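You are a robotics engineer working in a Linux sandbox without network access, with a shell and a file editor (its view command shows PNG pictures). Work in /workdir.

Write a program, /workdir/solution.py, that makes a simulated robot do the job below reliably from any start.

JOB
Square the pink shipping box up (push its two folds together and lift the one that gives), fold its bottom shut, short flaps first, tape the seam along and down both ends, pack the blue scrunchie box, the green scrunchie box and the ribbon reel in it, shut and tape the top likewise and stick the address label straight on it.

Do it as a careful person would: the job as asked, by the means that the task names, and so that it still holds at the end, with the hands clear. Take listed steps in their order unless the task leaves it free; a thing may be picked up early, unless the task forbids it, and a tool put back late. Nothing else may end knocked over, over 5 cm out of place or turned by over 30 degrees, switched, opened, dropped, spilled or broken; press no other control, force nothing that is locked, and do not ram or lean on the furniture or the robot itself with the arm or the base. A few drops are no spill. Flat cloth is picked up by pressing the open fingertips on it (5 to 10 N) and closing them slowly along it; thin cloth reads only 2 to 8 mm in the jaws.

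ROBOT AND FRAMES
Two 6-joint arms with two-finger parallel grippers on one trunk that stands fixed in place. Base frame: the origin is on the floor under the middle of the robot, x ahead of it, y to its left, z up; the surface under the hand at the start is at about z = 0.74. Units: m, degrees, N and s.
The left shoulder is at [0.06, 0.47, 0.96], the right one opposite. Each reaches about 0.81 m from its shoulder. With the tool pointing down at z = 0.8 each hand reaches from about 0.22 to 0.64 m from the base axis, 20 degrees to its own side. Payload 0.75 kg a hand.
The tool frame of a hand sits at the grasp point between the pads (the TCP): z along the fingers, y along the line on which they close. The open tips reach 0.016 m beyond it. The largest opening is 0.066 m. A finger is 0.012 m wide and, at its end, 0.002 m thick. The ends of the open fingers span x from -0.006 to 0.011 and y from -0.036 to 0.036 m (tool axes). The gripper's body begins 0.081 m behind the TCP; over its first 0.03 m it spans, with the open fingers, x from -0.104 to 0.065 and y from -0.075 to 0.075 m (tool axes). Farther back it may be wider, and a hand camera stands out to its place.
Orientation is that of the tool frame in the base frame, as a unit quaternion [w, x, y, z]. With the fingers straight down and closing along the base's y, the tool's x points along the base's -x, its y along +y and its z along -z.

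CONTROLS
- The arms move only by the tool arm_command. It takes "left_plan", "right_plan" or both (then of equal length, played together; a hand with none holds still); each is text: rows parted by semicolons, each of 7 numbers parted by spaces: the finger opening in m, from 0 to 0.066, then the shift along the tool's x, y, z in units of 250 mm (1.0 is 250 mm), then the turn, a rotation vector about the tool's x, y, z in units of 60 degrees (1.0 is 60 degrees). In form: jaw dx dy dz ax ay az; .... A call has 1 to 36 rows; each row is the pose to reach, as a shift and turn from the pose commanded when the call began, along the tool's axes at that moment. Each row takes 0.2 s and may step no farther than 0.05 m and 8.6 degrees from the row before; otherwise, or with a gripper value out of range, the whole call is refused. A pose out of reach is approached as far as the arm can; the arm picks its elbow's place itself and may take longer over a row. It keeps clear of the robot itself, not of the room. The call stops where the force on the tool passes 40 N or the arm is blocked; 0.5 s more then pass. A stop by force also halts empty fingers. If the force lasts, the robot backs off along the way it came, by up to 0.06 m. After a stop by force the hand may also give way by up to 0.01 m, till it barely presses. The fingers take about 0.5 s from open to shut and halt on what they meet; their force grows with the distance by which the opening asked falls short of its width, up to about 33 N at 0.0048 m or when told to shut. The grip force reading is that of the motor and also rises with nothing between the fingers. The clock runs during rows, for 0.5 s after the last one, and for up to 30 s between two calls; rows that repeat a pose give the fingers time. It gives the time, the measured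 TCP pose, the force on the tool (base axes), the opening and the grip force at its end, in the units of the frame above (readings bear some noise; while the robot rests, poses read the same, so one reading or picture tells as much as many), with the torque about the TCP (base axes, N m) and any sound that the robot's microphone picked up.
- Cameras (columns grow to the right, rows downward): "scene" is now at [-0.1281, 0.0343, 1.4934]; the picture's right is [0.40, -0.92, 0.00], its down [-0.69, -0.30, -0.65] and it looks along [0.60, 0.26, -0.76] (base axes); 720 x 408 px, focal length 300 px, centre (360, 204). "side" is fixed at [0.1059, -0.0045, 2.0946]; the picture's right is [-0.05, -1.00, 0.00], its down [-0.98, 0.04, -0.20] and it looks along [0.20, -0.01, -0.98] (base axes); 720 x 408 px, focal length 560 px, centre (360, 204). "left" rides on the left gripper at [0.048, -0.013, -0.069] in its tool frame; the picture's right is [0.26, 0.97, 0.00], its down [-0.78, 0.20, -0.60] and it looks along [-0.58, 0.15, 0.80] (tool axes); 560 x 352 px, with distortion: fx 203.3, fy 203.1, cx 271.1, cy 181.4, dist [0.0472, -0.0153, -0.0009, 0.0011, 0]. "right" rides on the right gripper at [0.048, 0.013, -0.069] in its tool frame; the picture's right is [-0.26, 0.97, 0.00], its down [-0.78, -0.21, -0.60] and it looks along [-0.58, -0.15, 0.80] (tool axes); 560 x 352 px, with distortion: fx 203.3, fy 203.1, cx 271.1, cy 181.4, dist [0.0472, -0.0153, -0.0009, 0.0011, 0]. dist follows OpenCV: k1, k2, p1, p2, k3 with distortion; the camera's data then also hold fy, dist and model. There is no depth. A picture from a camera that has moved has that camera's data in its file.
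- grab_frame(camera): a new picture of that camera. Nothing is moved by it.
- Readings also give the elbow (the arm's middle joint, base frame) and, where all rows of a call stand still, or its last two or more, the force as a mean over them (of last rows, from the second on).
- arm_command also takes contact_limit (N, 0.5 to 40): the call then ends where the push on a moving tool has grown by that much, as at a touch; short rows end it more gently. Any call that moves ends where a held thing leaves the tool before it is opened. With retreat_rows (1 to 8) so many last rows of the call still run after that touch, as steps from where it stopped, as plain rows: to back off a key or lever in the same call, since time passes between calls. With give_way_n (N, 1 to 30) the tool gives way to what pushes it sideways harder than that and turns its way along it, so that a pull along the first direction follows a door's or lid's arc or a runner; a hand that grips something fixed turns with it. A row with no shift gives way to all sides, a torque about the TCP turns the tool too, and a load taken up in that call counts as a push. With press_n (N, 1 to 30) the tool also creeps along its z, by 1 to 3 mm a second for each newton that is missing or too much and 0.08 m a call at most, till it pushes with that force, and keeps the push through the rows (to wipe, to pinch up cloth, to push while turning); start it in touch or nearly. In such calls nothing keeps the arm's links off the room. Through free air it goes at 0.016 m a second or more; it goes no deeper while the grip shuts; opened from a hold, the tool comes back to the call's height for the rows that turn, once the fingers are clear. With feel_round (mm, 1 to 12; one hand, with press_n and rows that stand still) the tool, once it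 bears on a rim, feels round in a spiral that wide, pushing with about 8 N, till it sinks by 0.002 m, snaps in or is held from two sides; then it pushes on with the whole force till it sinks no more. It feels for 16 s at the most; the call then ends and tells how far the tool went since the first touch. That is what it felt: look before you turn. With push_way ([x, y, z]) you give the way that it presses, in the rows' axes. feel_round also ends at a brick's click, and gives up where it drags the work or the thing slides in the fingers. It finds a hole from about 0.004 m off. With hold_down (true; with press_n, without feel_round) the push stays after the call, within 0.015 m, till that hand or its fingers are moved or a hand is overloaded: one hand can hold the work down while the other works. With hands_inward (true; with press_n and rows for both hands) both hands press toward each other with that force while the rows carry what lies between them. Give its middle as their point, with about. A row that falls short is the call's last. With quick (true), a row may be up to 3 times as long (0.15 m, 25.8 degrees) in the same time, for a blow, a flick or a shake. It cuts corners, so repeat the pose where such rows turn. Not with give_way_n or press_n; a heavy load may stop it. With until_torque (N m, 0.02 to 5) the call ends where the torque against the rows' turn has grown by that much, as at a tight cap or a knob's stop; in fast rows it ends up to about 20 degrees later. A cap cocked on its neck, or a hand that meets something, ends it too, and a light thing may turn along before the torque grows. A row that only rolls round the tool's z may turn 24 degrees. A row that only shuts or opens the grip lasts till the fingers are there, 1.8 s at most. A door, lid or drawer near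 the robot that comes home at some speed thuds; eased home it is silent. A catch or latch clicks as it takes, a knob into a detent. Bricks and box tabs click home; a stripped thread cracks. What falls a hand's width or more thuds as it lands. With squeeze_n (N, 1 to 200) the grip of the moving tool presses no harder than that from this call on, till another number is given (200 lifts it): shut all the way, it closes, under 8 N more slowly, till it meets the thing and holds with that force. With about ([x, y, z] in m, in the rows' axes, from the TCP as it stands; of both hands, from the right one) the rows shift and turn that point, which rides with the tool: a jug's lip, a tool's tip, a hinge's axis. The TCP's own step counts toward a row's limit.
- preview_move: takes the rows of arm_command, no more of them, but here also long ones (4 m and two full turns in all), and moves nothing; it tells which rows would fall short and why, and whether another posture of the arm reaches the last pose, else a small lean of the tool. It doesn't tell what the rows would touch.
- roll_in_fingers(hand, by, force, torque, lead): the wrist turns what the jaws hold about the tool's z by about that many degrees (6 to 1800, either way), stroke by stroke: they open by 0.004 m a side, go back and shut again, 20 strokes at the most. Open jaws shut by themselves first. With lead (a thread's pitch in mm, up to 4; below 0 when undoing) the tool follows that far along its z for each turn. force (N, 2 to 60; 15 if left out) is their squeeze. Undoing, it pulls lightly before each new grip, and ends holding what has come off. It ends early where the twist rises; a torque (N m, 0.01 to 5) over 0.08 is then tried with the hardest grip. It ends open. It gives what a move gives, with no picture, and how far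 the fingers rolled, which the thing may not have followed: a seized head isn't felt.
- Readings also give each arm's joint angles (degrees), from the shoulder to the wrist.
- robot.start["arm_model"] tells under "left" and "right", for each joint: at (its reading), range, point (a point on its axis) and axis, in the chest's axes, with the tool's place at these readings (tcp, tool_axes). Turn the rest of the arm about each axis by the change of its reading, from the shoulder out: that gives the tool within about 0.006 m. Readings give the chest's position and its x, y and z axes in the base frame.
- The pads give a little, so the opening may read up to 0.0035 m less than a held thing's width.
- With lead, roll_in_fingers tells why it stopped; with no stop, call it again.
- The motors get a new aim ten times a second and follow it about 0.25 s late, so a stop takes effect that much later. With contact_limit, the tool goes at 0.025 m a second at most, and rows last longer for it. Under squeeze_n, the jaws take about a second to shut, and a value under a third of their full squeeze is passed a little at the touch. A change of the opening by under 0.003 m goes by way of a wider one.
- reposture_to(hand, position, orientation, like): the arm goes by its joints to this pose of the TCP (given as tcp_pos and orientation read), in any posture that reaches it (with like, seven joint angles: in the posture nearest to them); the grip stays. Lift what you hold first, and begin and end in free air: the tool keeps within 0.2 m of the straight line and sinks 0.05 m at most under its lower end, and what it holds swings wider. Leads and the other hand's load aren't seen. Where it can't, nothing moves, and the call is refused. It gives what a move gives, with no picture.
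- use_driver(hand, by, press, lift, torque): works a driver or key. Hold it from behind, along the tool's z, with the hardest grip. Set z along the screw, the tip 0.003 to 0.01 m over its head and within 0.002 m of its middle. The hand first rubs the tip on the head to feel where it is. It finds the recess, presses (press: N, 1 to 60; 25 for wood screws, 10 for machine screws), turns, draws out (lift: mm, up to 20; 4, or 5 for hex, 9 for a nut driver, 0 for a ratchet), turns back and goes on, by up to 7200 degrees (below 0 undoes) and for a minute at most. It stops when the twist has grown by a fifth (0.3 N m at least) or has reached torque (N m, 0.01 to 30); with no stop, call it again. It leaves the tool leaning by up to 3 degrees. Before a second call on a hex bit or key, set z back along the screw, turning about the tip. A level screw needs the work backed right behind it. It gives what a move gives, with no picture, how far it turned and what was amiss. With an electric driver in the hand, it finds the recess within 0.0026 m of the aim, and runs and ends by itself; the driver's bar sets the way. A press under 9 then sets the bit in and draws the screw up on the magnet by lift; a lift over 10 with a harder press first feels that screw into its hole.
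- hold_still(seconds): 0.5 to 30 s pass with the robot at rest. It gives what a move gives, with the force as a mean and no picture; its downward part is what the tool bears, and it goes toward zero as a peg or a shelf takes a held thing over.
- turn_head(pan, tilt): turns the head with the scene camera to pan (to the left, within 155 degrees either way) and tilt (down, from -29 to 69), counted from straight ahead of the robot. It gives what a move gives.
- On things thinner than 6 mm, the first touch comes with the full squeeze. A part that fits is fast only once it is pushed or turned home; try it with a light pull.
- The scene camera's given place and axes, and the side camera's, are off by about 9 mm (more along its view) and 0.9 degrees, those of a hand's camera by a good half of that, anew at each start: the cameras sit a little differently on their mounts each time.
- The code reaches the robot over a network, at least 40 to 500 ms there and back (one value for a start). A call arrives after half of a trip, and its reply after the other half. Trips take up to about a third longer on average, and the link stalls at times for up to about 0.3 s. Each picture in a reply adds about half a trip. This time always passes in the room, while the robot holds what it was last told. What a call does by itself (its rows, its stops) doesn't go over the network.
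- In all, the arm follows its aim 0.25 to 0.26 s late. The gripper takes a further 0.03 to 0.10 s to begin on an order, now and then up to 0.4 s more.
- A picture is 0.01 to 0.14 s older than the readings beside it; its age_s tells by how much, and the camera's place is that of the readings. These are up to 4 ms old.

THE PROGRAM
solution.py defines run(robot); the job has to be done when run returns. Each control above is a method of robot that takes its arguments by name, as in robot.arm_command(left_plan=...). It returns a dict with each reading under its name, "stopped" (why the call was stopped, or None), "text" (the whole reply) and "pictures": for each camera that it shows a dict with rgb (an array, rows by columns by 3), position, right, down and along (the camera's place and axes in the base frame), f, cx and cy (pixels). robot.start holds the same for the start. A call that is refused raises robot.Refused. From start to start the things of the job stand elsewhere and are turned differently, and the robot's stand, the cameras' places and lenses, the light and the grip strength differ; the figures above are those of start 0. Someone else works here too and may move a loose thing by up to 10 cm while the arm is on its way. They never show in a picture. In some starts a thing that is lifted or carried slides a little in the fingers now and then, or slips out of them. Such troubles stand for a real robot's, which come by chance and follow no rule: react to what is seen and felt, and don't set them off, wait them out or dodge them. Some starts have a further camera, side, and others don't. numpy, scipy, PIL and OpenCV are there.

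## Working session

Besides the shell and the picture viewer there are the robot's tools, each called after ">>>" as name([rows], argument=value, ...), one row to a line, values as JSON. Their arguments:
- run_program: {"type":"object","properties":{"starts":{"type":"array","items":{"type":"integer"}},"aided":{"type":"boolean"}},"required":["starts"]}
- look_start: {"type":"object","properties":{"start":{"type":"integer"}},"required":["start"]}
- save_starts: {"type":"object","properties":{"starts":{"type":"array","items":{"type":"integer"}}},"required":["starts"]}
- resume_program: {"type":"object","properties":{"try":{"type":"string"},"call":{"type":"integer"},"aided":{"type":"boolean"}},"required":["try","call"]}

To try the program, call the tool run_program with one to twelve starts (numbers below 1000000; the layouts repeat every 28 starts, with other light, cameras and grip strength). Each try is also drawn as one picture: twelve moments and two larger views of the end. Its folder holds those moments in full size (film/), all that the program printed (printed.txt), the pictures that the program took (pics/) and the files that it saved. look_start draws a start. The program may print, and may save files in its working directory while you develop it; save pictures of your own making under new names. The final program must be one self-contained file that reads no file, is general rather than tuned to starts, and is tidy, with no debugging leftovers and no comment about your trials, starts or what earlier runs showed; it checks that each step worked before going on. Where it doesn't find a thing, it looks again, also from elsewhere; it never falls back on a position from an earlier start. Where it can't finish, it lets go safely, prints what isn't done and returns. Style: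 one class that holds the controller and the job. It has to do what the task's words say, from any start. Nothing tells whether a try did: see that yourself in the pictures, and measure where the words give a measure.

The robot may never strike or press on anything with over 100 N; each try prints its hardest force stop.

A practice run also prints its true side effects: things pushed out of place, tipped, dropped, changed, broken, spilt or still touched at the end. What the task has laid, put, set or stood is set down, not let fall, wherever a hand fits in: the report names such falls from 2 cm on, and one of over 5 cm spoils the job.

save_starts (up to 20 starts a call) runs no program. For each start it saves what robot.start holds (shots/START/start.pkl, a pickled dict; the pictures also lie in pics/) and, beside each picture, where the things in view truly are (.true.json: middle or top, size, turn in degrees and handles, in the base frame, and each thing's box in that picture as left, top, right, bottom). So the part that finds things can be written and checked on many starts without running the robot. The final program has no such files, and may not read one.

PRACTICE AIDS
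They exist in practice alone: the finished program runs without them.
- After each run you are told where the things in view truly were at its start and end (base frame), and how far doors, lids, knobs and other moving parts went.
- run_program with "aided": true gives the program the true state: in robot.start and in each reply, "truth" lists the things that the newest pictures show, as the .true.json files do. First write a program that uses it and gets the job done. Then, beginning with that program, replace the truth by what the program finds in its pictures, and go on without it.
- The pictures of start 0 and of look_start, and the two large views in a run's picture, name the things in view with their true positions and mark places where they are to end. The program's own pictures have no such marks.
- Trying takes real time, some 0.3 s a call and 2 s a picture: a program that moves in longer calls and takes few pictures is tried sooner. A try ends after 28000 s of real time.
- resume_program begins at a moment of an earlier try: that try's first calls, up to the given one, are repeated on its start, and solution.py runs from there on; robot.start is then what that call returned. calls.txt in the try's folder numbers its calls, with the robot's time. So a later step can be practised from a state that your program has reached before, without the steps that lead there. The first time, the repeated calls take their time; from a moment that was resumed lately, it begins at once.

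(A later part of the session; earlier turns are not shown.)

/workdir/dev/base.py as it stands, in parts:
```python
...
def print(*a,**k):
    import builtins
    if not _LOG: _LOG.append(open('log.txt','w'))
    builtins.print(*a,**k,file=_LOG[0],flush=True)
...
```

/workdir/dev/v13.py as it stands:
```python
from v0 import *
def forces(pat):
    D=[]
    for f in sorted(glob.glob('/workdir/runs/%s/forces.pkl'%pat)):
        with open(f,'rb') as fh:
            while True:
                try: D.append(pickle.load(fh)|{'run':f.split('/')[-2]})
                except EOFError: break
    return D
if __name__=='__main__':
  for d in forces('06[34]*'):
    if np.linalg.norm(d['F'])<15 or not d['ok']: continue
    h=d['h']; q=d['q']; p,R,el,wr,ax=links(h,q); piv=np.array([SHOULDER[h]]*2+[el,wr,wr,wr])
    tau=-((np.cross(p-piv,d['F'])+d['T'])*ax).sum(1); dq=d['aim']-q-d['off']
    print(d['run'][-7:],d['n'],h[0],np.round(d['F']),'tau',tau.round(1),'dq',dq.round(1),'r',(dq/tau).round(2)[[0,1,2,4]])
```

```bash
cd /workdir/dev; for f in e23.py e24.py e25.py e33.py e36.py; do echo "## $f"; cat $f; done
```

```text
## e23.py
def pinch(side,c,yaw,roll,gap):
    e,n=heading(yaw),heading(yaw+90)
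    d=-UP*cos(roll)+n*sin(roll)
    phi=(28 if roll<90 else 40)*cos(roll)
    R=tool(side*e*cos(phi)+d*sin(phi),x=d)
    return c-side*e*(0.1055+0.0055*abs(sin(phi))+gap)-R@TIP,R,OPEN
def run(robot):
    s=begin(robot,('046_start3','h')); s.verbose=True
    s.shift('left',0.06*UP)
    p,R=s.gun_home; v=heading(11+90)
    lifted=s.reach('right',p+0.12*UP,turned(-20*v)@R,vec(0,0,0,0,-1e6,0))
    above=s.reach('right',*s.gun_pose(0.1335,0.97,8))
    s.swing('right',above,vec(lifted[0],*above[1:]),lifted)
    s.go(right=[(p+0.02*UP,R),(p+0.001*UP,)],speed=0.06)
    s.info('down','side')
    s.carried['right']=None
    s.grip('right',0.05)
    s.go(right=[(p-0.05*R[:,2],),(p-0.06*R[:,2]+0.1*UP,turned(-15*v)@R)])
    s.true_box(); s.info('back'); s.save('a')
    c,e,n=s.frame(); c[2]=0.9145-0.065; yaw=s.box[2]
    P=lambda c,yaw,roll,gap:[pinch(k,c,yaw,roll,gap) for k in(1,-1)]
    for h,q in zip(HANDS,P(c+0.04*UP,yaw,0,0.05)): s.jump(h,*q[:2],raised=True)
    s.both([P(c,yaw,0,0.03),P(c,yaw,0,0.01)],speed=0.08); s.learn(*HANDS)
    s.both([P(c,yaw,0,-0.009)],speed=0.03); s.note('pinched'); s.save('b')
    s.both([P(c+0.03*UP,yaw,0,-0.009)],speed=0.06); s.note('lifted')
    m=vec(.36,-.12,.92)
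    s.both([P(m,-80,0,-0.009)],speed=0.08); s.note('up')
    s.both([P(m,-80,r,-0.009) for r in range(10,91,10)],speed=0.08,turn=30); s.note('90'); s.snap('scene')
    s.both([P(m,-80,r,-0.009) for r in range(100,181,10)],speed=0.08,turn=30); s.note('180')
    g=vec(.335,-.06,TABLE+0.065)
    s.both([P(g+0.025*UP,-90,180,-0.009)],speed=0.08); s.note('over'); s.snap('scene')
    s.both([P(g-0.002*UP,-90,180,-0.009)],speed=0.03); s.note('down')
    s.both([P(g,-90,180,0.02),P(g+0.08*UP,-90,180,0.06)],speed=0.06); s.note('free'); s.snap('scene'); s.true_box(); log(s.box); s.save('c')
## e24.py
def lean_to(m,lean): return tool(-UP*cos(lean)-m*sin(lean),x=m)
def run(robot):
    s=begin(robot,('047_start3','c')); s.verbose=True
    def rep(tag):
        s.snap('side'); log('  ',tag,[(t['name'][:6],t['centre'],t['yaw'],t['tilt']) for t in s.robot.truth if t['name'] in('scrunchie box','ribbon reel','pink shipping box')])
    s.box=vec(.3495,-.0605,-91.7); c,e,n=s.frame()
    s.shift('right',vec(0,-0.06,0.05))
    s.shift('left',vec(0,0.04,0.08))
    first=True
    for at,m,lean,off,h,spot,tilt,floor in ((vec(.338,.217,0),heading(100),30,.023,.034,(.04,.034),15,.748),(vec(.426,.267,0),heading(95),30,.023,.034,(-.028,.034),-7,.748),(vec(.524,.184,0),heading(140),28,0,.027,(0,.028),4,.782)):
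        R=lean_to(m,lean); tip=at-off*m+(TABLE+h-0.014)*UP; p=tip-R@TIP
        if first: s.jump('left',p+0.12*UP,R); first=False
        else: s.move('left',p+0.12*UP,R)
        s.go(left=[(p+0.04*UP,R,OPEN)]); s.learn('left'); s.snap('left')
        s.move('left',p,speed=0.06); s.grip('left',0)
        B=turned(tilt*-n); Rp=B@lean_to(-n,lean)
        B=B if (Rp[:,2]@e)*tilt>=0 else turned(tilt*n); Rp=B@lean_to(-n,lean)
        q=c+spot[0]*e+spot[1]*n+(floor+h-0.014+0.026*abs(sin(tilt))+0.003)*UP-Rp@TIP
        hi=q.copy(); hi[2]=0.97
        Rh=turned(turn_of(B)*0+15*np.cross(e,UP)*1)@Rp
        Rh=Rh if Rh[:,2]@e>Rp[:,2]@e else turned(-15*np.cross(e,UP))@Rp
        s.go(left=[(p+0.05*UP,),(vec(p[0],p[1],0.97),),(hi,Rh)],speed=0.12); s.snap('left')
        s.go(left=[(vec(q[0],q[1],0.9),Rp)],speed=0.06); s.learn('left')
        s.go(left=[(q+0.02*UP,)],speed=0.05)
        s.go(left=[(q,)],speed=0.03); rep('down'); s.snap('scene')
        s.grip('left',0.061); rep('open')
        s.go(left=[(vec(q[0],q[1],0.9),),(hi,Rh),(hi+vec(0.02,0.15,0),)],speed=0.08); rep('out')
    s.snap('scene'); s.save('a')
## e25.py
def run(robot):
    s=begin(robot,('048_start3','a')); s.verbose=False
    s.box=vec(.344,-.058,-90.7); s.snap('side')
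    s.fold_short_flaps(0.838,130); s.note('short'); s.save('a'); s.snap('scene')
    s.fold_long_flaps(0.838); s.snap('scene','side'); s.note('shut'); s.save('b')
    b=s.T('pink shipping box')
    if b: log(b['centre'],b['yaw']); s.box=vec(*(vec(*b['centre'])-0.0765*heading(b['yaw']+90))[:2],b['yaw']+1.3)
    if os.environ.get('DRY'): s.box=vec(.353,-.15,-62)
    s.take_gun(vec(.449,-.413,0),11); s.save('c')
    s.tape_seam(0.838); s.return_gun(); s.snap('scene','side'); s.note('end'); s.save('h')
## e33.py
def run(robot):
    s=begin(robot,('050_start3','a')); s.verbose=False
    f=heading(13); a=heading(103)
    def P(fw,side,up,pitch=20,roll=0,yaw=0):
        R=rz(yaw)@turned(roll*f)@tool(f*cos(pitch)-UP*sin(pitch),x=-a); return L+fw*f+side*a+up*UP-R@TIP,R
    def rep(tag):
        t=s.T('address label'); u=s.T('label feeder'); d=np.linalg.norm(vec(*t['centre'])-u['centre']) if t and u else 1
        log('   ',tag,'t%.0f'%s.last['t'],'e',f1(1e3*s.short('left')),f1(turn_of(s.here('left')[1]@s.aim('left')[1].T)),'F',f0(s.last['left_wrist_force']),s.last['left_torque'],'w%.1f'%(1e3*s.width('left')),t and (t['centre'],t['yaw'],t['tilt'],t['foot_top_z']),u and (u['centre'],u['yaw'],u['tilt']),'%.3f'%d,[l[:40] for l in s.last['text'].split('\n') if 'heard' in l or 'stopped' in l])
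        return d>0.069 or t['tilt']>u['tilt']+3 or abs(t['yaw']-u['yaw'])>2
    L=vec(.596,.204,.816)
    s.snap('left'); d=-0.016
    s.go(left=[(*P(-0.05,0,0.002,12),0.02),P(d,0,0.002,12)],speed=0.05); rep('in')
    s.grip('left',0); rep('gripped')
    for yaw in (3,6,9,12,15,20,10,0,-10,-20):
        ok=s.go(left=P(d,0,0.002,12,0,yaw),speed=0.03,turn=15)
        done=rep(yaw)
        if done or not ok: break
    s.snap('left')
    if done:
        s.go(left=[P(d,0,0.012,12,0,yaw),P(d-0.03,0,0.03,12,0,yaw)],speed=0.03); rep('away'); s.snap('left')
        s.go(left=[P(d-0.08,0,0.06,12,0,0)],speed=0.05); rep('away'); s.snap('left','scene')
    s.save('b')
## e36.py
def run(robot):
    s=begin(robot,('057_start3','b')); s.verbose=False
    s.box=vec(.351,-.1475,-64); c,e,n=s.frame(); top=0.841; C=c-0.033*n+top*UP
    def P(al,up,pitch,slip=14):
        d=heading(-64+slip); R=tool(d*cos(pitch)-UP*sin(pitch),y=-UP); return C+al*e+up*UP-R@(TIP+vec(0,0,0.006)),R
    def rep(tag):
        t=s.T('address label'); q=t and vec(*t['centre'])-C
        log('   ',tag,'t%.0f'%s.last['t'],'e',f1(1e3*s.short('left')),f1(1e3*s.short('right')),'w%.1f'%(1e3*s.width('left')),t and (f0(1e3*vec(q@e,q@n,q[2])),t['yaw'],t['tilt'],t['foot_top_z']),f0(s.read_joints('left')),[l[:40] for l in s.last['text'].split('\n') if 'heard' in l or 'stopped' in l])
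    s.shift('left',0.04*UP)
    s.go(left=[P(-0.012,0.07,25)],speed=0.12); s.learn('left'); s.snap('left'); rep('above'); s.save('a')
    for al,up,pitch in((-0.008,0.03,30),(-0.008,0.02,30),(-0.009,0.012,30),(-0.01,0.005,32),(-0.01,0.0,35),(-0.01,-0.004,35)):
        s.go(left=[P(al,up,pitch)],speed=0.03); rep(up)
    s.snap('left'); s.save('b')
    s.go(left=[(*P(-0.01,0.003,35),0.008)],speed=0.03); rep('open')
    p,R=s.aim('left')
    for k in(0.005,0.01,0.02,0.04):
        s.move('left',p-k*R[:,2],speed=0.03); rep('back')
        if k in(0.01,0.04): s.snap('left')
    s.save('c')
    s.snap('scene')
```

```bash
cd /workdir; ls tmp/*.png | head -40; ls pics | head; ls runs/046_start3 runs/046_start3/pics runs/049_start3/pics; cut -c1-190 runs/049_start3/log.txt | tail -32; cut -c1-190 runs/046_start3/log.txt | tail -20
```

```text
tmp/a.png
tmp/b.png
tmp/c.png
runs/046_start3:
calls.txt
ck_h.pkl
ck_i.pkl
film
film.png
log.txt
pics
printed.txt
solution.py

runs/046_start3/pics:
193_scene.json
193_scene.png
196_left.json
196_left.png

runs/049_start3/pics:
279_scene.json
279_scene.png
280_side.json
280_side.png
289_scene.json
289_scene.png
311_scene.json
311_scene.png
312_side.json
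312_side.png
338_scene.json
338_scene.png
339_side.json
339_side.png
== checkpoint a call 230
    moved t439 short [-0 -1 2] [0 0 3] F [-5 9 3] [3 2 -3] BOX [0.422 -0.115 0.790] yaw -63.0 tilt 90 Bb=90 Fb=90 Lb=89.7 Bt=-1.4 Lt=70.2 Rt=72.9 Lw=87.4
    holding 2.3 t445 short [0 -2 2] [-1 2 1] F [-2 6 3] [1 2 7] BOX [0.422 -0.116 0.790] yaw -62.0 tilt 90 Bb=90 Fb=90 Lb=89.7 Rb=89.7 Bt=-1.4 Ft=-0.2 Lt=96.5 Rt=93.7 Lw=87.4
    far 72 2.9 t449 short [3 -1 9] [-1 2 -0] F [-3 11 12] [0 2 5] BOX [0.422 -0.116 0.790] yaw -62.0 tilt 90 Bb=90 Fb=90 Lb=89.7 Rb=89.7 Bt=-1.4 Ft=65.9 Lt=97.8 Rt=94.8 Lw=87.5
    taken over t452 short [3 -2 9] [-0 0 6] F [-1 4 10] [2 2 10] BOX [0.422 -0.118 0.791] yaw -62.0 tilt 90 Fb=90 Lb=89.7 Rb=89.7 Bt=-1.4 Ft=66 Lt=90.2 Rt=87.1 Lw=87.4
    holding 2.3 t458 short [-5 -3 1] [2 -0 5] F [-6 8 3] [1 -1 12] BOX [0.420 -0.116 0.790] yaw -62.0 tilt 90 Bb=90 Fb=90 Rb=89.7 Bt=0.9 Ft=90.3 Lt=90 Rt=90 Lw=87.4
    near 74 2.9 t462 short [-9 -6 8] [3 -0 5] F [-10 12 13] [3 -1 10] BOX [0.422 -0.116 0.790] yaw -63.0 tilt 90 Fb=90 Lb=89.7 Rb=89.7 Bt=68.1 Ft=90.3 Lt=90 Rt=90 Lw=87.4
    let go t470 short [0 -3 3] [3 0 5] F [3 -9 -6] [1 -2 12] BOX [0.422 -0.116 0.790] yaw -63.0 tilt 90 Bb=90 Fb=90 Rb=89.7 Bt=37.6 Ft=90.3 Lt=90 Rt=90 Lw=87.4
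    held t475 short [1 -6 15] [3 0 4] F [-4 6 10] [0 -1 12] BOX [0.422 -0.116 0.790] yaw -63.0 tilt 90 Fb=90 Lb=89.7 Rb=89.7 Bt=86.7 Ft=90.3 Lt=90 Rt=90 Lw=87.4
    alone t477 short [2 -7 16] [-1 -1 0] F [-2 5 10] [10 8 -1] BOX [0.422 -0.117 0.790] yaw -63.0 tilt 90 Bb=90 Fb=90 Lb=89.7 Bt=86.2 Ft=86.8 Lt=89.6 Rt=89.6 Lw=87.4
    shut t477 short [2 -7 16] [-1 -1 0] F [-2 5 10] [10 8 -1] BOX [0.422 -0.117 0.790] yaw -63.0 tilt 90 red tape gun [0.449, -0.413, 0.769] yaw 11.0 tilt 0 Bt=86 Ft=86.6 Lt=89.6 Rt=89.6 Lw=
== checkpoint b call 252
[0.422, -0.117, 0.79] -63.0
== checkpoint c call 257
    ready t500 short [4 -8 24] [-2 -2 -4] F [-2 4 12] [-0 2 0] BOX [0.422 -0.117 0.790] yaw -63.0 tilt 90 red tape gun [0.432, -0.302, 0.925] yaw -71.0 tilt 89 Bt=89.3 Ft=89.6 Lt=89.7 Rt=89.
== checkpoint e call 260
   >> heard: rip, snap, rip
    up t504 short [4 -8 23] [2 -5 -5] F [-2 4 12] [3 -4 -13] BOX [0.419 -0.113 0.790] yaw -64.0 tilt 90 red tape gun [0.422, -0.28, 0.977] yaw -70.0 tilt 89 Bt=89.5 Ft=89.8 Lt=89.7 Rt=89.7 L
   >> heard: rip, rip
    on top t510 short [4 -8 23] [3 -2 6] F [-1 2 11] [-2 -9 0] BOX [0.411 -0.098 0.790] yaw -66.0 tilt 90 red tape gun [0.367, -0.175, 0.998] yaw -63.0 tilt 88 Bt=90 Ft=90.3 Lt=90 Rt=90 Lw=8
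    anchored t517 short [0 -7 22] [3 -0 7] F [3 -3 12] [-1 -5 1] BOX [0.411 -0.098 0.790] yaw -66.0 tilt 90 red tape gun [0.367, -0.173, 0.999] yaw -63.0 tilt 88 Bt=90 Ft=90.3 Lt=90 Rt=90 Lw
   >> heard: rip, rip, rip, rip, rip
    edge t524 short [0 -7 22] [2 -1 6] F [2 -2 14] [1 -16 -2] BOX [0.411 -0.098 0.790] yaw -66.0 tilt 90 red tape gun [0.269, 0.003, 0.987] yaw -61.0 tilt 89 Bt=90 Ft=90.3 Lt=90 Rt=90 Lw=87.
== checkpoint f call 266
   >> heard: rip, rip
    down t530 short [0 -7 22] [2 3 17] F [0 -1 13] [2 -16 8] BOX [0.411 -0.098 0.790] yaw -66.0 tilt 90 red tape gun [0.26, 0.023, 0.931] yaw -63.0 tilt 84 Bt=90 Ft=90.3 Lt=90 Rt=90 Lw=87.4
== checkpoint g call 267
   >> heard: rip
   >> heard: snap
    away t540 short [0 -7 22] [-1 1 -4] F [0 0 14] [8 9 -1] BOX [0.411 -0.098 0.790] yaw -66.0 tilt 90 red tape gun [0.414, -0.269, 1.032] yaw -71.0 tilt 89 Bt=90 Ft=90.3 Lt=90 Rt=90 Lw=87.4
    end t557 short [-1 -2 10] [-1 0 -1] F [5 -7 -2] [9 -3 -2] BOX [0.411 -0.098 0.790] yaw -66.0 tilt 90 red tape gun [0.46, -0.409, 0.769] yaw 11.0 tilt 0 Bt=90 Ft=90.3 Lt=90 Rt=90 Lw=87.4
== checkpoint h call 277
#139 t248 r [0.241 0.077 0.982] e [-4.2 2.0 -1.2] [2.9 0.1 -0.3] F [-2 2 -3] w22.2 q [93 54 46 -74 94 -142]
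#140 t249 r [0.235 0.089 1.000] e [0.6 -1.4 -3.7] [0.7 -0.3 -0.5] F [-0 -22 -5] w22.2 q [93 54 40 -72 94 -143]
#141 t251 r [0.243 0.074 1.020] e [-2.3 0.4 -2.2] [0.5 -0.1 -0.2] F [-2 25 -3] w22.2 q [92 46 50 -68 90 -137]
#142 t252 r [0.251 0.058 1.039] e [-1.0 1.7 -2.0] [0.4 -0.4 -0.1] F [-0 22 -3] w22.2 q [90 38 58 -65 84 -131]
#143 t254 r [0.255 0.050 1.057] e [-1.3 0.5 -1.2] [0.4 -0.3 -0.1] F [-0 20 -2] w22.2 q [89 33 62 -63 82 -129]
#144 t255 r [0.262 0.036 1.083] e [-1.6 0.4 -1.4] [0.2 -0.0 -0.2] F [-0 20 -1] w22.0 q [88 28 65 -60 80 -128]
#145 t257 r [0.269 0.022 1.113] e [-1.2 0.6 -2.9] [0.2 -0.3 -0.3] F [1 12 -3] w22.0 q [86 23 66 -58 78 -128]
#146 t259 r [0.279 0.003 1.141] e [-1.3 0.9 -0.9] [0.4 -0.1 -0.2] F [0 18 2] w22.0 q [84 17 68 -55 76 -129]
#147 t263 r [0.400 -0.236 1.164] e [-0.7 1.3 -2.4] [0.0 -0.3 -0.2] F [7 9 1] w21.8 q [46 -18 104 -30 46 -156]
   >> heard: snap
== checkpoint h call 148
#149 t265 l [0.396 -0.098 0.963] e [1.1 1.4 2.8] [-0.1 -0.4 0.2] F [-0 1 -5] w0.0 q [50 53 34 39 70 -66]
#150 t270 l [0.261 0.031 0.940] e [2.7 -1.7 3.6] [-0.8 -0.5 0.2] F [4 -9 -5] w0.0 q [68 8 126 -169 16 -11]
== checkpoint i call 151
```

```bash
cd /workdir; python3 - <<'E'
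import cv2,numpy as np
def crop(f,x0,y0,x1,y1,k):
    im=cv2.imread(f); return cv2.resize(im[y0:y1,x0:x1],None,fx=k,fy=k,interpolation=cv2.INTER_CUBIC)
a=cv2.imread('runs/046_start3/pics/196_left.png'); b=cv2.imread('runs/049_start3/pics/338_scene.png'); c=cv2.imread('runs/046_start3/pics/193_scene.png')
print(a.shape,b.shape)
out=np.zeros((408*2,1440,3),np.uint8); out[:352,:560]=a; out[:408,720:]=b; out[408:,:720]=c; out[408:,720:]=cv2.imread('runs/049_start3/pics/339_side.png')
cv2.imwrite('tmp/a.png',out)
E
ls runs/049_start3/film; grep -l . runs/*/pics/*right.png | wc -l
```

```text
(352, 560, 3) (408, 720, 3)
00_312s.png
01_331s.png
02_369s.png
03_390s.png
04_403s.png
05_425s.png
06_452s.png
07_477s.png
08_478s.png
09_504s.png
10_558s.png
11_558s.png
272
```

View /workdir/tmp/a.png

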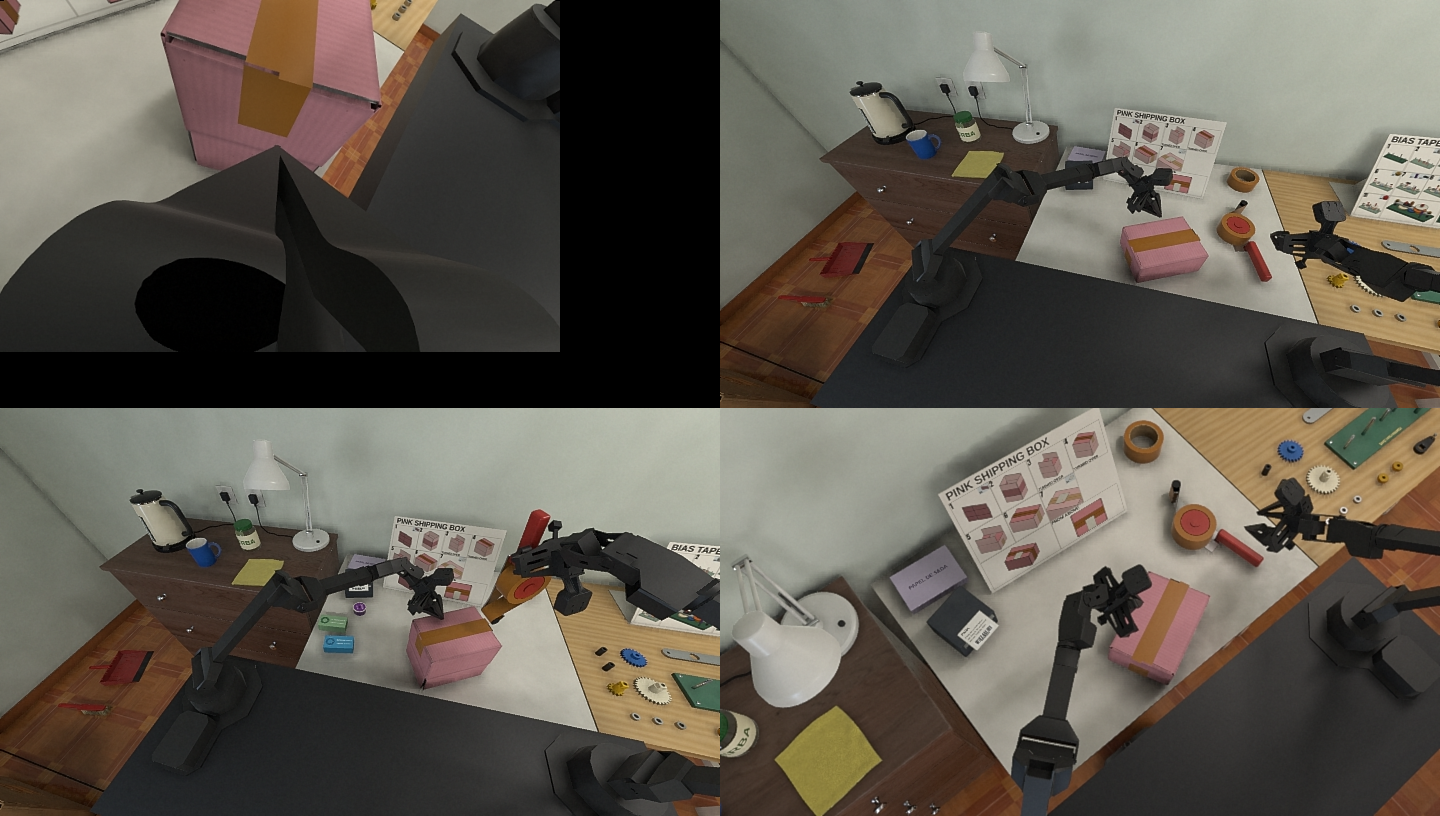

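```bash
cd /workdir; grep -l snap runs/*/log.txt; for r in 040 041 042 043 044 045; do echo "## $r"; grep -B1 -A1 "heard" runs/${r}_start3/log.txt | cut -c1-150 | head -24; done; cat dev/e20.py dev/e21.py dev/e22.py | head -70
```

```text
runs/041_start3/log.txt
runs/042_start3/log.txt
runs/043_start3/log.txt
runs/044_start3/log.txt
runs/046_start3/log.txt
runs/049_start3/log.txt
## 040
   >> heard: rip, rip, rip, rip
    edge w21.8 t209 short [-0 2 1] [1 -1 5] F [-2 -6 -4] [2 -18 -4] BOX [0.292 -0.128 0.864] yaw -48.0 tilt 90 red tape gun [0.235, 0.044, 1.061] yaw 
## 041
   >> heard: snap
    away w22.2 t226 short [-0 3 1] [-0 0 -2] F [-1 -3 -3] [1 16 -3] BOX [0.303 -0.141 0.864] yaw -49.0 tilt 90 red tape gun [0.216, 0.02, 1.01] yaw -5
## 042
    up t199 short [2 -2 14] [3 -4 -4] F [-0 -0 10] [2 -2 -11] BOX [0.288 -0.182 0.864] yaw -62.0 tilt 90 red tape gun [0.423, -0.28, 1.051] yaw -64.0 
   >> heard: rip, rip
    on top t204 short [2 -2 13] [6 -5 2] F [-1 2 8] [-1 -13 -2] BOX [0.271 -0.143 0.864] yaw -61.0 tilt 90 red tape gun [0.362, -0.157, 1.067] yaw -60
    anchored t212 short [2 -4 18] [4 -2 4] F [12 -12 16] [-2 -6 0] BOX [0.270 -0.144 0.864] yaw -61.0 tilt 90 red tape gun [0.359, -0.153, 1.068] yaw 
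   >> heard: rip, rip, rip
    edge t218 short [2 -4 18] [2 -2 0] F [7 -8 13] [2 -23 -4] BOX [0.270 -0.144 0.864] yaw -61.0 tilt 90 red tape gun [0.263, 0.025, 1.033] yaw -62.0 
== checkpoint f call 112
   >> heard: snap, rip, rip
    down t222 short [2 -4 18] [2 0 13] F [5 -3 12] [1 7 10] BOX [0.270 -0.144 0.864] yaw -61.0 tilt 90 red tape gun [0.259, 0.035, 1.001] yaw -64.0 ti
## 043
    wall 3 rigid roller e 117.1 n -4.2 z -54.2 rot 3.4 w22.6 L [3 -3 23] BOX [0.286 -0.184 0.864] yaw -63.0 tilt 90 red tape gun [0.423, -0.29, 1.004]
   >> heard: rip
    up rigid roller e 114.7 n -3.8 z -35.2 rot 2.6 w22.5 L [3 -3 23] BOX [0.287 -0.182 0.864] yaw -62.0 tilt 90 red tape gun [0.423, -0.29, 1.023] yaw
    wall 5 rigid roller e 102.6 n -3.4 z -33.2 rot 2.6 w22.7 L [3 -3 23] BOX [0.283 -0.173 0.864] yaw -62.0 tilt 90 red tape gun [0.421, -0.286, 1.022
   >> heard: rip
    up rigid roller e 102.1 n -1.1 z -2.7 rot 2.3 w22.7 L [3 -3 23] BOX [0.283 -0.173 0.864] yaw -62.0 tilt 90 red tape gun [0.423, -0.286, 1.052] yaw
--
    crest rigid roller e 102.3 n -0.3 z 9.0 rot 1.3 w22.1 L [3 -3 23] BOX [0.283 -0.173 0.864] yaw -62.0 tilt 90 red tape gun [0.415, -0.267, 1.068] y
   >> heard: rip
    top rigid roller e 103.3 n 1.3 z 5.5 rot 2.3 w22.1 L [3 -3 23] BOX [0.283 -0.173 0.864] yaw -62.0 tilt 90 red tape gun [0.407, -0.25, 1.068] yaw -
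   >> heard: rip
    top rigid roller e 27.4 n 4.8 z 7.7 rot 1.3 w23.7 L [3 -3 23] BOX [0.283 -0.173 0.864] yaw -62.0 tilt 90 red tape gun [0.364, -0.168, 1.073] yaw -
   >> heard: rip, rip, rip
    top rigid roller e -67.0 n 5.2 z 7.2 rot 0.7 w23.4 L [1 -3 18] BOX [0.283 -0.174 0.864] yaw -62.0 tilt 90 red tape gun [0.315, -0.077, 1.072] yaw 
   >> heard: rip
    edge rigid roller e -109.5 n 3.1 z -1.0 rot 1.2 w23.3 L [1 -3 18] BOX [0.283 -0.174 0.864] yaw -62.0 tilt 90 red tape gun [0.264, 0.022, 1.04] yaw
--
    wall rigid roller e -103.0 n 0.5 z 10.4 rot -0.2 w22.0 L [1 -3 18] BOX [0.283 -0.174 0.864] yaw -62.0 tilt 90 red tape gun [0.256, 0.034, 1.029] y
   >> heard: rip
    down rigid roller e -96.1 n 4.4 z -14.9 rot 3.3 w24.6 L [1 -3 18] BOX [0.282 -0.174 0.864] yaw -62.0 tilt 90 red tape gun [0.257, 0.036, 1.005] ya
--
    tilt rigid roller e -105.5 n 7.5 z -17.2 rot 3.0 w25.5 L [1 -3 18] BOX [0.282 -0.174 0.864] yaw -62.0 tilt 90 red tape gun [0.27, 0.01, 1.035] yaw
   >> heard: rip, snap
    away rigid roller e 99.2 n 1.7 z 57.7 rot 0.2 w21.8 L [1 -3 18] BOX [0.283 -0.174 0.864] yaw -62.0 tilt 90 red tape gun [0.408, -0.26, 1.115] yaw 
## 044
    in aim 106 -50 rigid e 123.6 n -3.2 z -55.1 w22.0 BOX [0.286 -0.184 0.864] yaw -63.0 tilt 90 red tape gun [0.42, -0.283, 1.006] yaw -71.0 tilt 89 
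   >> heard: rip
    up aim 106 -25 rigid e 121.8 n -3.6 z -30.0 w22.0 BOX [0.286 -0.183 0.864] yaw -63.0 tilt 90 red tape gun [0.419, -0.282, 1.031] yaw -70.0 tilt 89
   >> heard: rip
    up aim 106 -0 rigid e 120.1 n -2.7 z -6.2 w22.0 BOX [0.286 -0.182 0.865] yaw -63.0 tilt 90 red tape gun [0.419, -0.28, 1.055] yaw -69.0 tilt 89 Bb
   >> heard: rip
    crest aim 102 11 rigid e 114.5 n -2.1 z 6.4 w22.0 BOX [0.286 -0.181 0.864] yaw -63.0 tilt 90 red tape gun [0.415, -0.272, 1.068] yaw -67.0 tilt 89
    top aim 91 6 rigid e 112.3 n 1.0 z 8.2 w22.1 BOX [0.286 -0.181 0.864] yaw -63.0 tilt 90 red tape gun [0.407, -0.254, 1.072] yaw -64.0 tilt 90 Bb=9
   >> heard: rip
    top aim 30 3 rigid e 37.8 n 3.9 z 8.0 w22.7 BOX [0.286 -0.181 0.864] yaw -63.0 tilt 90 red tape gun [0.363, -0.169, 1.073] yaw -63.0 tilt 90 Bb=90
   >> heard: rip
   >> heard: rip, rip, rip
    top aim -80 1 rigid e -74.6 n 3.0 z 5.3 w22.9 BOX [0.285 -0.181 0.864] yaw -63.0 tilt 90 red tape gun [0.293, -0.036, 1.061] yaw -64.0 tilt 90 Bb=
== checkpoint f call 122
   >> heard: rip
    edge aim -105 1 rigid e -98.6 n 3.6 z 5.3 w22.9 BOX [0.285 -0.181 0.864] yaw -63.0 tilt 90 red tape gun [0.282, -0.015, 1.061] yaw -63.0 tilt 90 B
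   >> heard: rip
    edge aim -109 1 rigid e -103.2 n 3.1 z 5.6 w22.9 BOX [0.285 -0.181 0.864] yaw -63.0 tilt 90 red tape gun [0.28, -0.011, 1.061] yaw -64.0 tilt 90 B
--
    wall aim -107 -12 rigid e -102.1 n 6.0 z 3.7 w22.9 BOX [0.285 -0.181 0.864] yaw -63.0 tilt 90 red tape gun [0.273, 0.002, 1.053] yaw -63.0 tilt 89
   >> heard: rip
    down aim -107 -30 rigid e -100.1 n 5.5 z -11.1 w24.4 BOX [0.285 -0.181 0.864] yaw -63.0 tilt 90 red tape gun [0.262, 0.023, 1.027] yaw -64.0 tilt 
--
    off aim -135 -50 rigid e -125.9 n 7.2 z -31.0 w26.8 BOX [0.285 -0.182 0.864] yaw -63.0 tilt 90 red tape gun [0.253, 0.046, 1.014] yaw -67.0 tilt 8
## 045
[  0.35182549  -0.14695071 -63.        ]
   >> heard: rip
    edge aim -113 1 rigid e -107.2 n 3.1 z 5.1 w22.9 BOX [0.285 -0.181 0.864] yaw -63.0 tilt 90 red tape gun [0.277, -0.004, 1.061] yaw -64.0 tilt 90 
--
== checkpoint w call 136
   >> heard: rip
    down aim -101 -25 rigid e -112.0 n -0.6 z -33.5 w22.0 BOX [0.285 -0.182 0.864] yaw -63.0 tilt 90 red tape gun [0.254, 0.028, 0.999] yaw -64.0 tilt
   >> heard: rip
    down aim -101 -50 rigid e -110.8 n -1.1 z -57.5 w22.2 BOX [0.285 -0.182 0.864] yaw -63.0 tilt 90 red tape gun [0.25, 0.034, 0.968] yaw -65.0 tilt 
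def run(robot):
    s=begin(robot,('042_start3','e')); s.verbose=False
    s.true_box(); log(s.box)
    c,e,n=s.frame(); top,end,r=0.915,0.1055,0.012
    def rep(tag):
        p,R=s.here('right'); q=p+R@s.roller-c; a,A=s.aim('right'); b=a+A@s.roller-c
        s.info('%s aim %.0f %.0f rigid e %.1f n %.1f z %.1f w%.1f'%(tag,b@e*1e3,(b[2]-top)*1e3,q@e*1e3,q@n*1e3,(q[2]-top)*1e3,s.width('right')*1e3))
    G=lambda a,z,l:s.gun_pose(a,top+z,l)
    s.shift('left',-0.01*UP)
    for k in (0.008,0.004,0,-0.004,-0.008,-0.012):
        s.go(right=G(end+r+k,-0.05,7),speed=0.03); rep('in')
    s.go(right=G(end,-0.025,7),speed=0.03); rep('up')
    s.go(right=G(end,0,7),speed=0.03); rep('up')
    s.go(right=G(end-0.004,0.011,9),speed=0.03); rep('crest')
    s.go(right=G(end-0.015,0.006,14),speed=0.03); rep('top')
    s.go(right=G(0.03,0.003,25),speed=0.04); rep('top')
    slant = tool(0.5 * e - 0.5 * n - 0.7 * UP, x=-UP)
    spot = c - 0.02 * e + 0.056 * n + top * UP - slant @ TIP
    s.shift("left", 0.055 * UP)
    s.swing("left", s.reach("left", spot + 0.05 * UP - 0.03 * e + 0.02 * n, slant))
    s.go(left=[(spot + 0.02 * UP, slant, 0.0), (spot - 0.016 * UP,)], speed=0.05)
    s.go(right=G(-0.08,0.001,40),speed=0.04); rep('top'); s.save('f')
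    for k in (0,0.004,0.008,0.012):
        s.go(right=G(-end-k,0.001,40),speed=0.03); rep('edge')
    s.go(right=G(-end-0.002,-0.012,46),speed=0.03); rep('wall')
    s.go(right=G(-end-0.002,-0.03,56),speed=0.03); rep('down')
    s.go(right=G(-end-0.002,-0.05,62),speed=0.03); rep('down'); s.save('g')
    s.go(right=G(-end-0.03,-0.05,55),speed=0.03); rep('off')
    s.go(right=[G(-end-0.04,-0.03,35),G(-end-0.03,0.04,20),G(0,0.06,20),G(0.1,0.06,10)],speed=0.08); rep('away')
    s.snap('scene'); s.save('h')
def run(robot):
    s=begin(robot,('044_start3','f')); s.verbose=False
    s.true_box(); log(s.box)
    c,e,n=s.frame(); top,end,r=0.915,0.1055,0.012
    def rep(tag):
        p,R=s.here('right'); q=p+R@s.roller-c; a,A=s.aim('right'); b=a+A@s.roller-c
        s.info('%s aim %.0f %.0f rigid e %.1f n %.1f z %.1f w%.1f'%(tag,b@e*1e3,(b[2]-top)*1e3,q@e*1e3,q@n*1e3,(q[2]-top)*1e3,s.width('right')*1e3))
    G=lambda a,z,l:s.gun_pose(a,top+z,l)
    for k in (0.008,0.012,0.016,0.02,0.024,0.03):
        s.go(right=G(-end-k,0.001,40),speed=0.03); rep('edge')
    s.snap('scene')
    s.go(right=G(-end-0.03,0.002,50),speed=0.03); rep('out')
    for k in (0.02,0.012,0.006,0.0,-0.004):
        s.go(right=G(-end-k,0.0,50),speed=0.03); rep('in')
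    s.save('w')
    s.go(right=G(-end+0.004,-0.025,58),speed=0.03); rep('down')
    s.go(right=G(-end+0.004,-0.05,62),speed=0.03); rep('down'); s.save('g'); s.snap('scene')
    s.go(right=G(-end-0.03,-0.05,55),speed=0.03); rep('off')
    s.go(right=[G(-end-0.04,-0.03,35),G(-end-0.03,0.04,20),G(0,0.06,20),G(0.1,0.06,10)],speed=0.08); rep('away')
    s.snap('scene'); s.save('h')
def run(robot):
    s=begin(robot,('045_start3','g')); s.verbose=True
    c,e,n=s.frame(); top,end,r=0.915,0.1055,0.012
    G=lambda a,z,l:s.gun_pose(a,top+z,l)
    s.wait(0.5); s.trace(['right'])
    for a,z,l in ((0.025,-0.05,55),(0.025,-0.045,48),(0.03,-0.04,40),(0.035,-0.03,35),(0.035,-0.01,30),(0.035,0.015,25),(0.03,0.04,20)):
        if not s.go(right=G(-end-a,z,l),speed=0.04,turn=15): break
    else:
        s.go(right=[G(0,0.06,20),G(0.1,0.06,10)],speed=0.08)
    s.snap('scene'); s.save('h')
    s.shift('left',0.05*UP)
    p=c-0.2*e+0.94*UP
    s.jump('left',p,tool(e*cos(30)-UP*sin(30),x=UP)); s.snap('left'); s.save('i')
```

```bash
cd /workdir; cut -c1-210 runs/057_start3/log.txt | head -14; cut -c1-170 runs/060_start3/log.txt; head -3 runs/049_start3/log.txt | cut -c1-200; cat dev/layouts.py | head -20; sed -n 1,12p dev/v0.py; grep -n "^def " dev/v0.py dev/v13.py
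```

```text
    in t573 e [0.1 -0.9 1.3] [-0.1 0.2 -0.0] F [-8 6 4] [-0.02, -0.19, 0.27] w20.0 ([0.596, 0.204, 0.816], -77.0, 0, [0.815, 0.816]) ([0.647, 0.216, 0.777], -77.0, 0) 0.065 []
    gripped t574 e [0.6 -1.2 1.2] [-0.1 0.1 -0.1] F [-6 2 5] [0.05, -0.13, 0.33] w0.0 ([0.596, 0.204, 0.818], -77.0, 0, [0.815, 0.82]) ([0.647, 0.216, 0.777], -77.0, 0) 0.067 []
    3 t575 e [0.3 -1.0 1.4] [0.3 0.1 -0.3] F [-5 7 5] [-0.1, 0.22, -0.51] w0.1 ([0.596, 0.204, 0.818], -77.0, 0, [0.815, 0.82]) ([0.647, 0.216, 0.777], -77.0, 0) 0.067 []
    6 t576 e [0.2 -0.7 1.5] [0.3 0.4 -0.4] F [-5 8 6] [-0.04, 0.24, -0.55] w0.1 ([0.596, 0.204, 0.818], -77.0, 0, [0.815, 0.82]) ([0.647, 0.216, 0.777], -77.0, 0) 0.067 []
    9 t578 e [-0.1 -0.4 1.3] [0.7 0.2 -0.3] F [-5 8 6] [0.11, 0.27, -0.56] w0.1 ([0.596, 0.204, 0.818], -77.0, 0, [0.815, 0.82]) ([0.647, 0.216, 0.777], -77.0, 0) 0.067 []
    12 t579 e [-0.3 -0.3 1.3] [0.7 0.5 -0.1] F [-8 10 7] [0.13, 0.17, -0.6] w0.1 ([0.596, 0.204, 0.818], -77.0, 0, [0.815, 0.82]) ([0.647, 0.216, 0.777], -77.0, 0) 0.067 []
    15 t580 e [-0.4 -0.0 1.3] [1.3 0.5 -0.4] F [-10 12 8] [0.23, 0.15, -0.73] w0.3 ([0.596, 0.204, 0.817], -77.0, 0, [0.815, 0.82]) ([0.647, 0.216, 0.777], -77.0, 0) 0.066 []
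    20 t581 e [-0.5 0.1 -0.2] [-0.2 0.3 0.2] F [-7 10 6] [-0.18, 0.06, -0.3] w0.0 ([0.594, 0.205, 0.817], -71.0, 21, [0.805, 0.829]) ([0.647, 0.216, 0.777], -77.0, 0) 0.067 []
    away t584 e [0.3 -0.2 2.3] [-0.4 0.2 0.3] F [9 -10 -7] [-0.09, 0.12, -0.32] w0.0 ([0.567, 0.198, 0.844], -71.0, 4, [0.84, 0.849]) ([0.647, 0.216, 0.777], -77.0, 0) 0.106 []
    away t586 e [0.2 -0.9 1.2] [-0.3 0.1 0.1] F [6 -8 -7] [0.08, -0.17, 0.21] w0.0 ([0.519, 0.181, 0.873], -91.0, 5, [0.868, 0.879]) ([0.647, 0.216, 0.777], -77.0, 0) 0.164 []
== checkpoint b call 302
    above t592 e [0.1 0.8 0.1] [7.4 -161.4 131.4] w0.0 ('[-3 -3 60]', -153.0, 31, [0.881, 0.92]) [75 38 84 77 -22 23] []
== checkpoint a call 305
    0.03 t595 e [-1.8 0.3 0.2] [7.4 -161.4 131.8] w0.0 ('[-0 -5 20]', -152.0, 34, [0.84, 0.882]) [75 42 81 86 -20 15] []
    0.02 t596 e [-1.2 -0.5 0.4] [7.4 -161.4 131.9] w0.0 ('[3 -4 13]', -153.0, 23, [0.84, 0.868]) [75 43 81 82 -20 19] []
    0.012 t598 e [1.0 -0.2 0.2] [7.4 -161.4 132.0] w0.0 ('[3 -2 9]', -152.0, 13, [0.84, 0.86]) [75 44 81 80 -21 21] []
    0.005 t599 e [-1.4 -0.7 0.8] [7.4 -161.4 132.1] w0.0 ('[0 -4 6]', -152.0, 8, [0.84, 0.854]) [75 44 80 86 -20 15] []
    0.0 t600 e [-1.1 -1.9 5.6] [7.4 -161.4 132.2] w0.0 ('[3 -4 6]', -152.0, 8, [0.84, 0.855]) [74 44 78 100 -19 1] []
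    -0.004 t601 e [-0.5 -3.0 9.6] [7.4 -161.4 132.2] w0.0 ('[3 -4 6]', -152.0, 8, [0.84, 0.855]) [74 45 78 99 -19 2] []
== checkpoint b call 312
    open t603 e [0.2 -2.7 4.5] [7.4 -161.4 132.3] w8.1 ('[0 -4 7]', -153.0, 0, [0.84, 0.856]) [74 44 78 101 -19 0] []
    back t604 e [0.8 -0.9 1.7] [7.1 -161.6 132.3] w8.1 ('[-5 -3 7]', -155.0, 0, [0.84, 0.856]) [75 44 79 100 -20 1] []
    back t605 e [0.6 -1.8 1.8] [7.1 -161.6 132.3] w8.1 ('[-8 -3 8]', -156.0, 0, [0.84, 0.859]) [75 43 80 100 -20 2] []
    back t607 e [0.2 -0.8 2.1] [7.1 -161.6 132.4] w8.1 ('[-8 -3 6]', -156.0, 0, [0.84, 0.855]) [75 41 83 97 -20 5] []
    back t608 e [0.4 -1.1 1.4] [7.1 -161.6 132.5] w8.1 ('[-8 -3 -1]', -156.0, 0, [0.84, 0.841]) [76 37 87 95 -20 7] []
== checkpoint c call 319
    short t427 short [-1 -0 1] [-0 -0 2] F [6 -7 -2] [0 0 -6] BOX [0.423 -0.058 0.790] yaw -92.0 tilt 90 Bb=90 Fb=90 Rb=89.7 Bt=-1.4 Ft=0.2 Lt=70.3 Rt=73 Lw=87.4
== checkpoint a call 230
    moved t439 short [-0 -1 2] [0 0 3] F [-5 9 3] [3 2 -3] BOX [0.422 -0.115 0.790] yaw -63.0 tilt 90 Bb=90 Fb=90 Lb=89.7 Bt=-1.4 Lt=70.2 Rt=72.9 Lw=87.4
import json,glob,numpy as np,cv2
def things(i):
    out={}
    for f in glob.glob('/workdir/shots/%d/pics/*.true.json'%i):
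        d=json.load(open(f)); d=d if isinstance(d,list) else d.get('things',d)
        for t in d:
            k=t['name']+(str(t['centre']) if t['name']=='scrunchie box' else '')
            out[k]=t
    return list(out.values())
if __name__=='__main__':
    S=330; tiles=[]
    for i in range(28):
        im=np.full((int(0.75*S),int(1.15*S),3),255,np.uint8)
        px=lambda p:(int((0.45-p[1])*S),int((0.9-p[0])*S))
        def rect(c,sz,yaw,col):
            e=np.array([np.cos(np.radians(yaw)),np.sin(np.radians(yaw))]);n=np.array([-e[1],e[0]])
            P=[np.array(c[:2])+a*e*sz[0]/2+b*n*sz[1]/2 for a,b in((1,1),(1,-1),(-1,-1),(-1,1))]
            cv2.polylines(im,[np.array([px(p) for p in P])],True,col,1,cv2.LINE_AA)
        for x in(0.2,0.4,0.6,0.8): cv2.line(im,px((x,1)),px((x,-1)),(225,225,225))
        for y in(-.6,-.4,-0.2,0,0.2,.4): cv2.line(im,px((0,y)),px((1,y)),(225,225,225) if y else (150,150,150))
import sys,pickle,glob,json,time; sys.path.insert(0,'/workdir')
exec(open('/workdir/dev/p0_head.py').read()); exec(open('/workdir/dev/p1_see.py').read())
np.set_printoptions(precision=2,suppress=True,linewidth=170)
def draw(v,solids,seen=None,k=2,box=None):
    im=cv2.resize(np.clip(v.rgb[...,::-1],0,255).astype(np.uint8),None,fx=k,fy=k,interpolation=cv2.INTER_CUBIC)
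    P=lambda p:(int(round((p[0]+.5)*k-.5)),int(round((p[1]+.5)*k-.5)))
    if solids:
        for p in v.outline(solids)[1]: cv2.circle(im,P(p),1,(255,255,0),-1)
    if seen is not None:
        for p in seen[1]: cv2.circle(im,P(p),1,(0,0,255),-1)
    if box: im=im[int(box[1]*k):int(box[3]*k),int(box[0]*k):int(box[2]*k)]
    return im
dev/v0.py:4:def draw(v,solids,seen=None,k=2,box=None):
dev/v0.py:13:def tile(ims,cols,out='/workdir/tmp/a.png'):
dev/v0.py:18:def load(run,pat='*'):
dev/v0.py:23:def named(tr,n): return [t for t in tr if t['name']==n]
dev/v13.py:2:def forces(pat):
```

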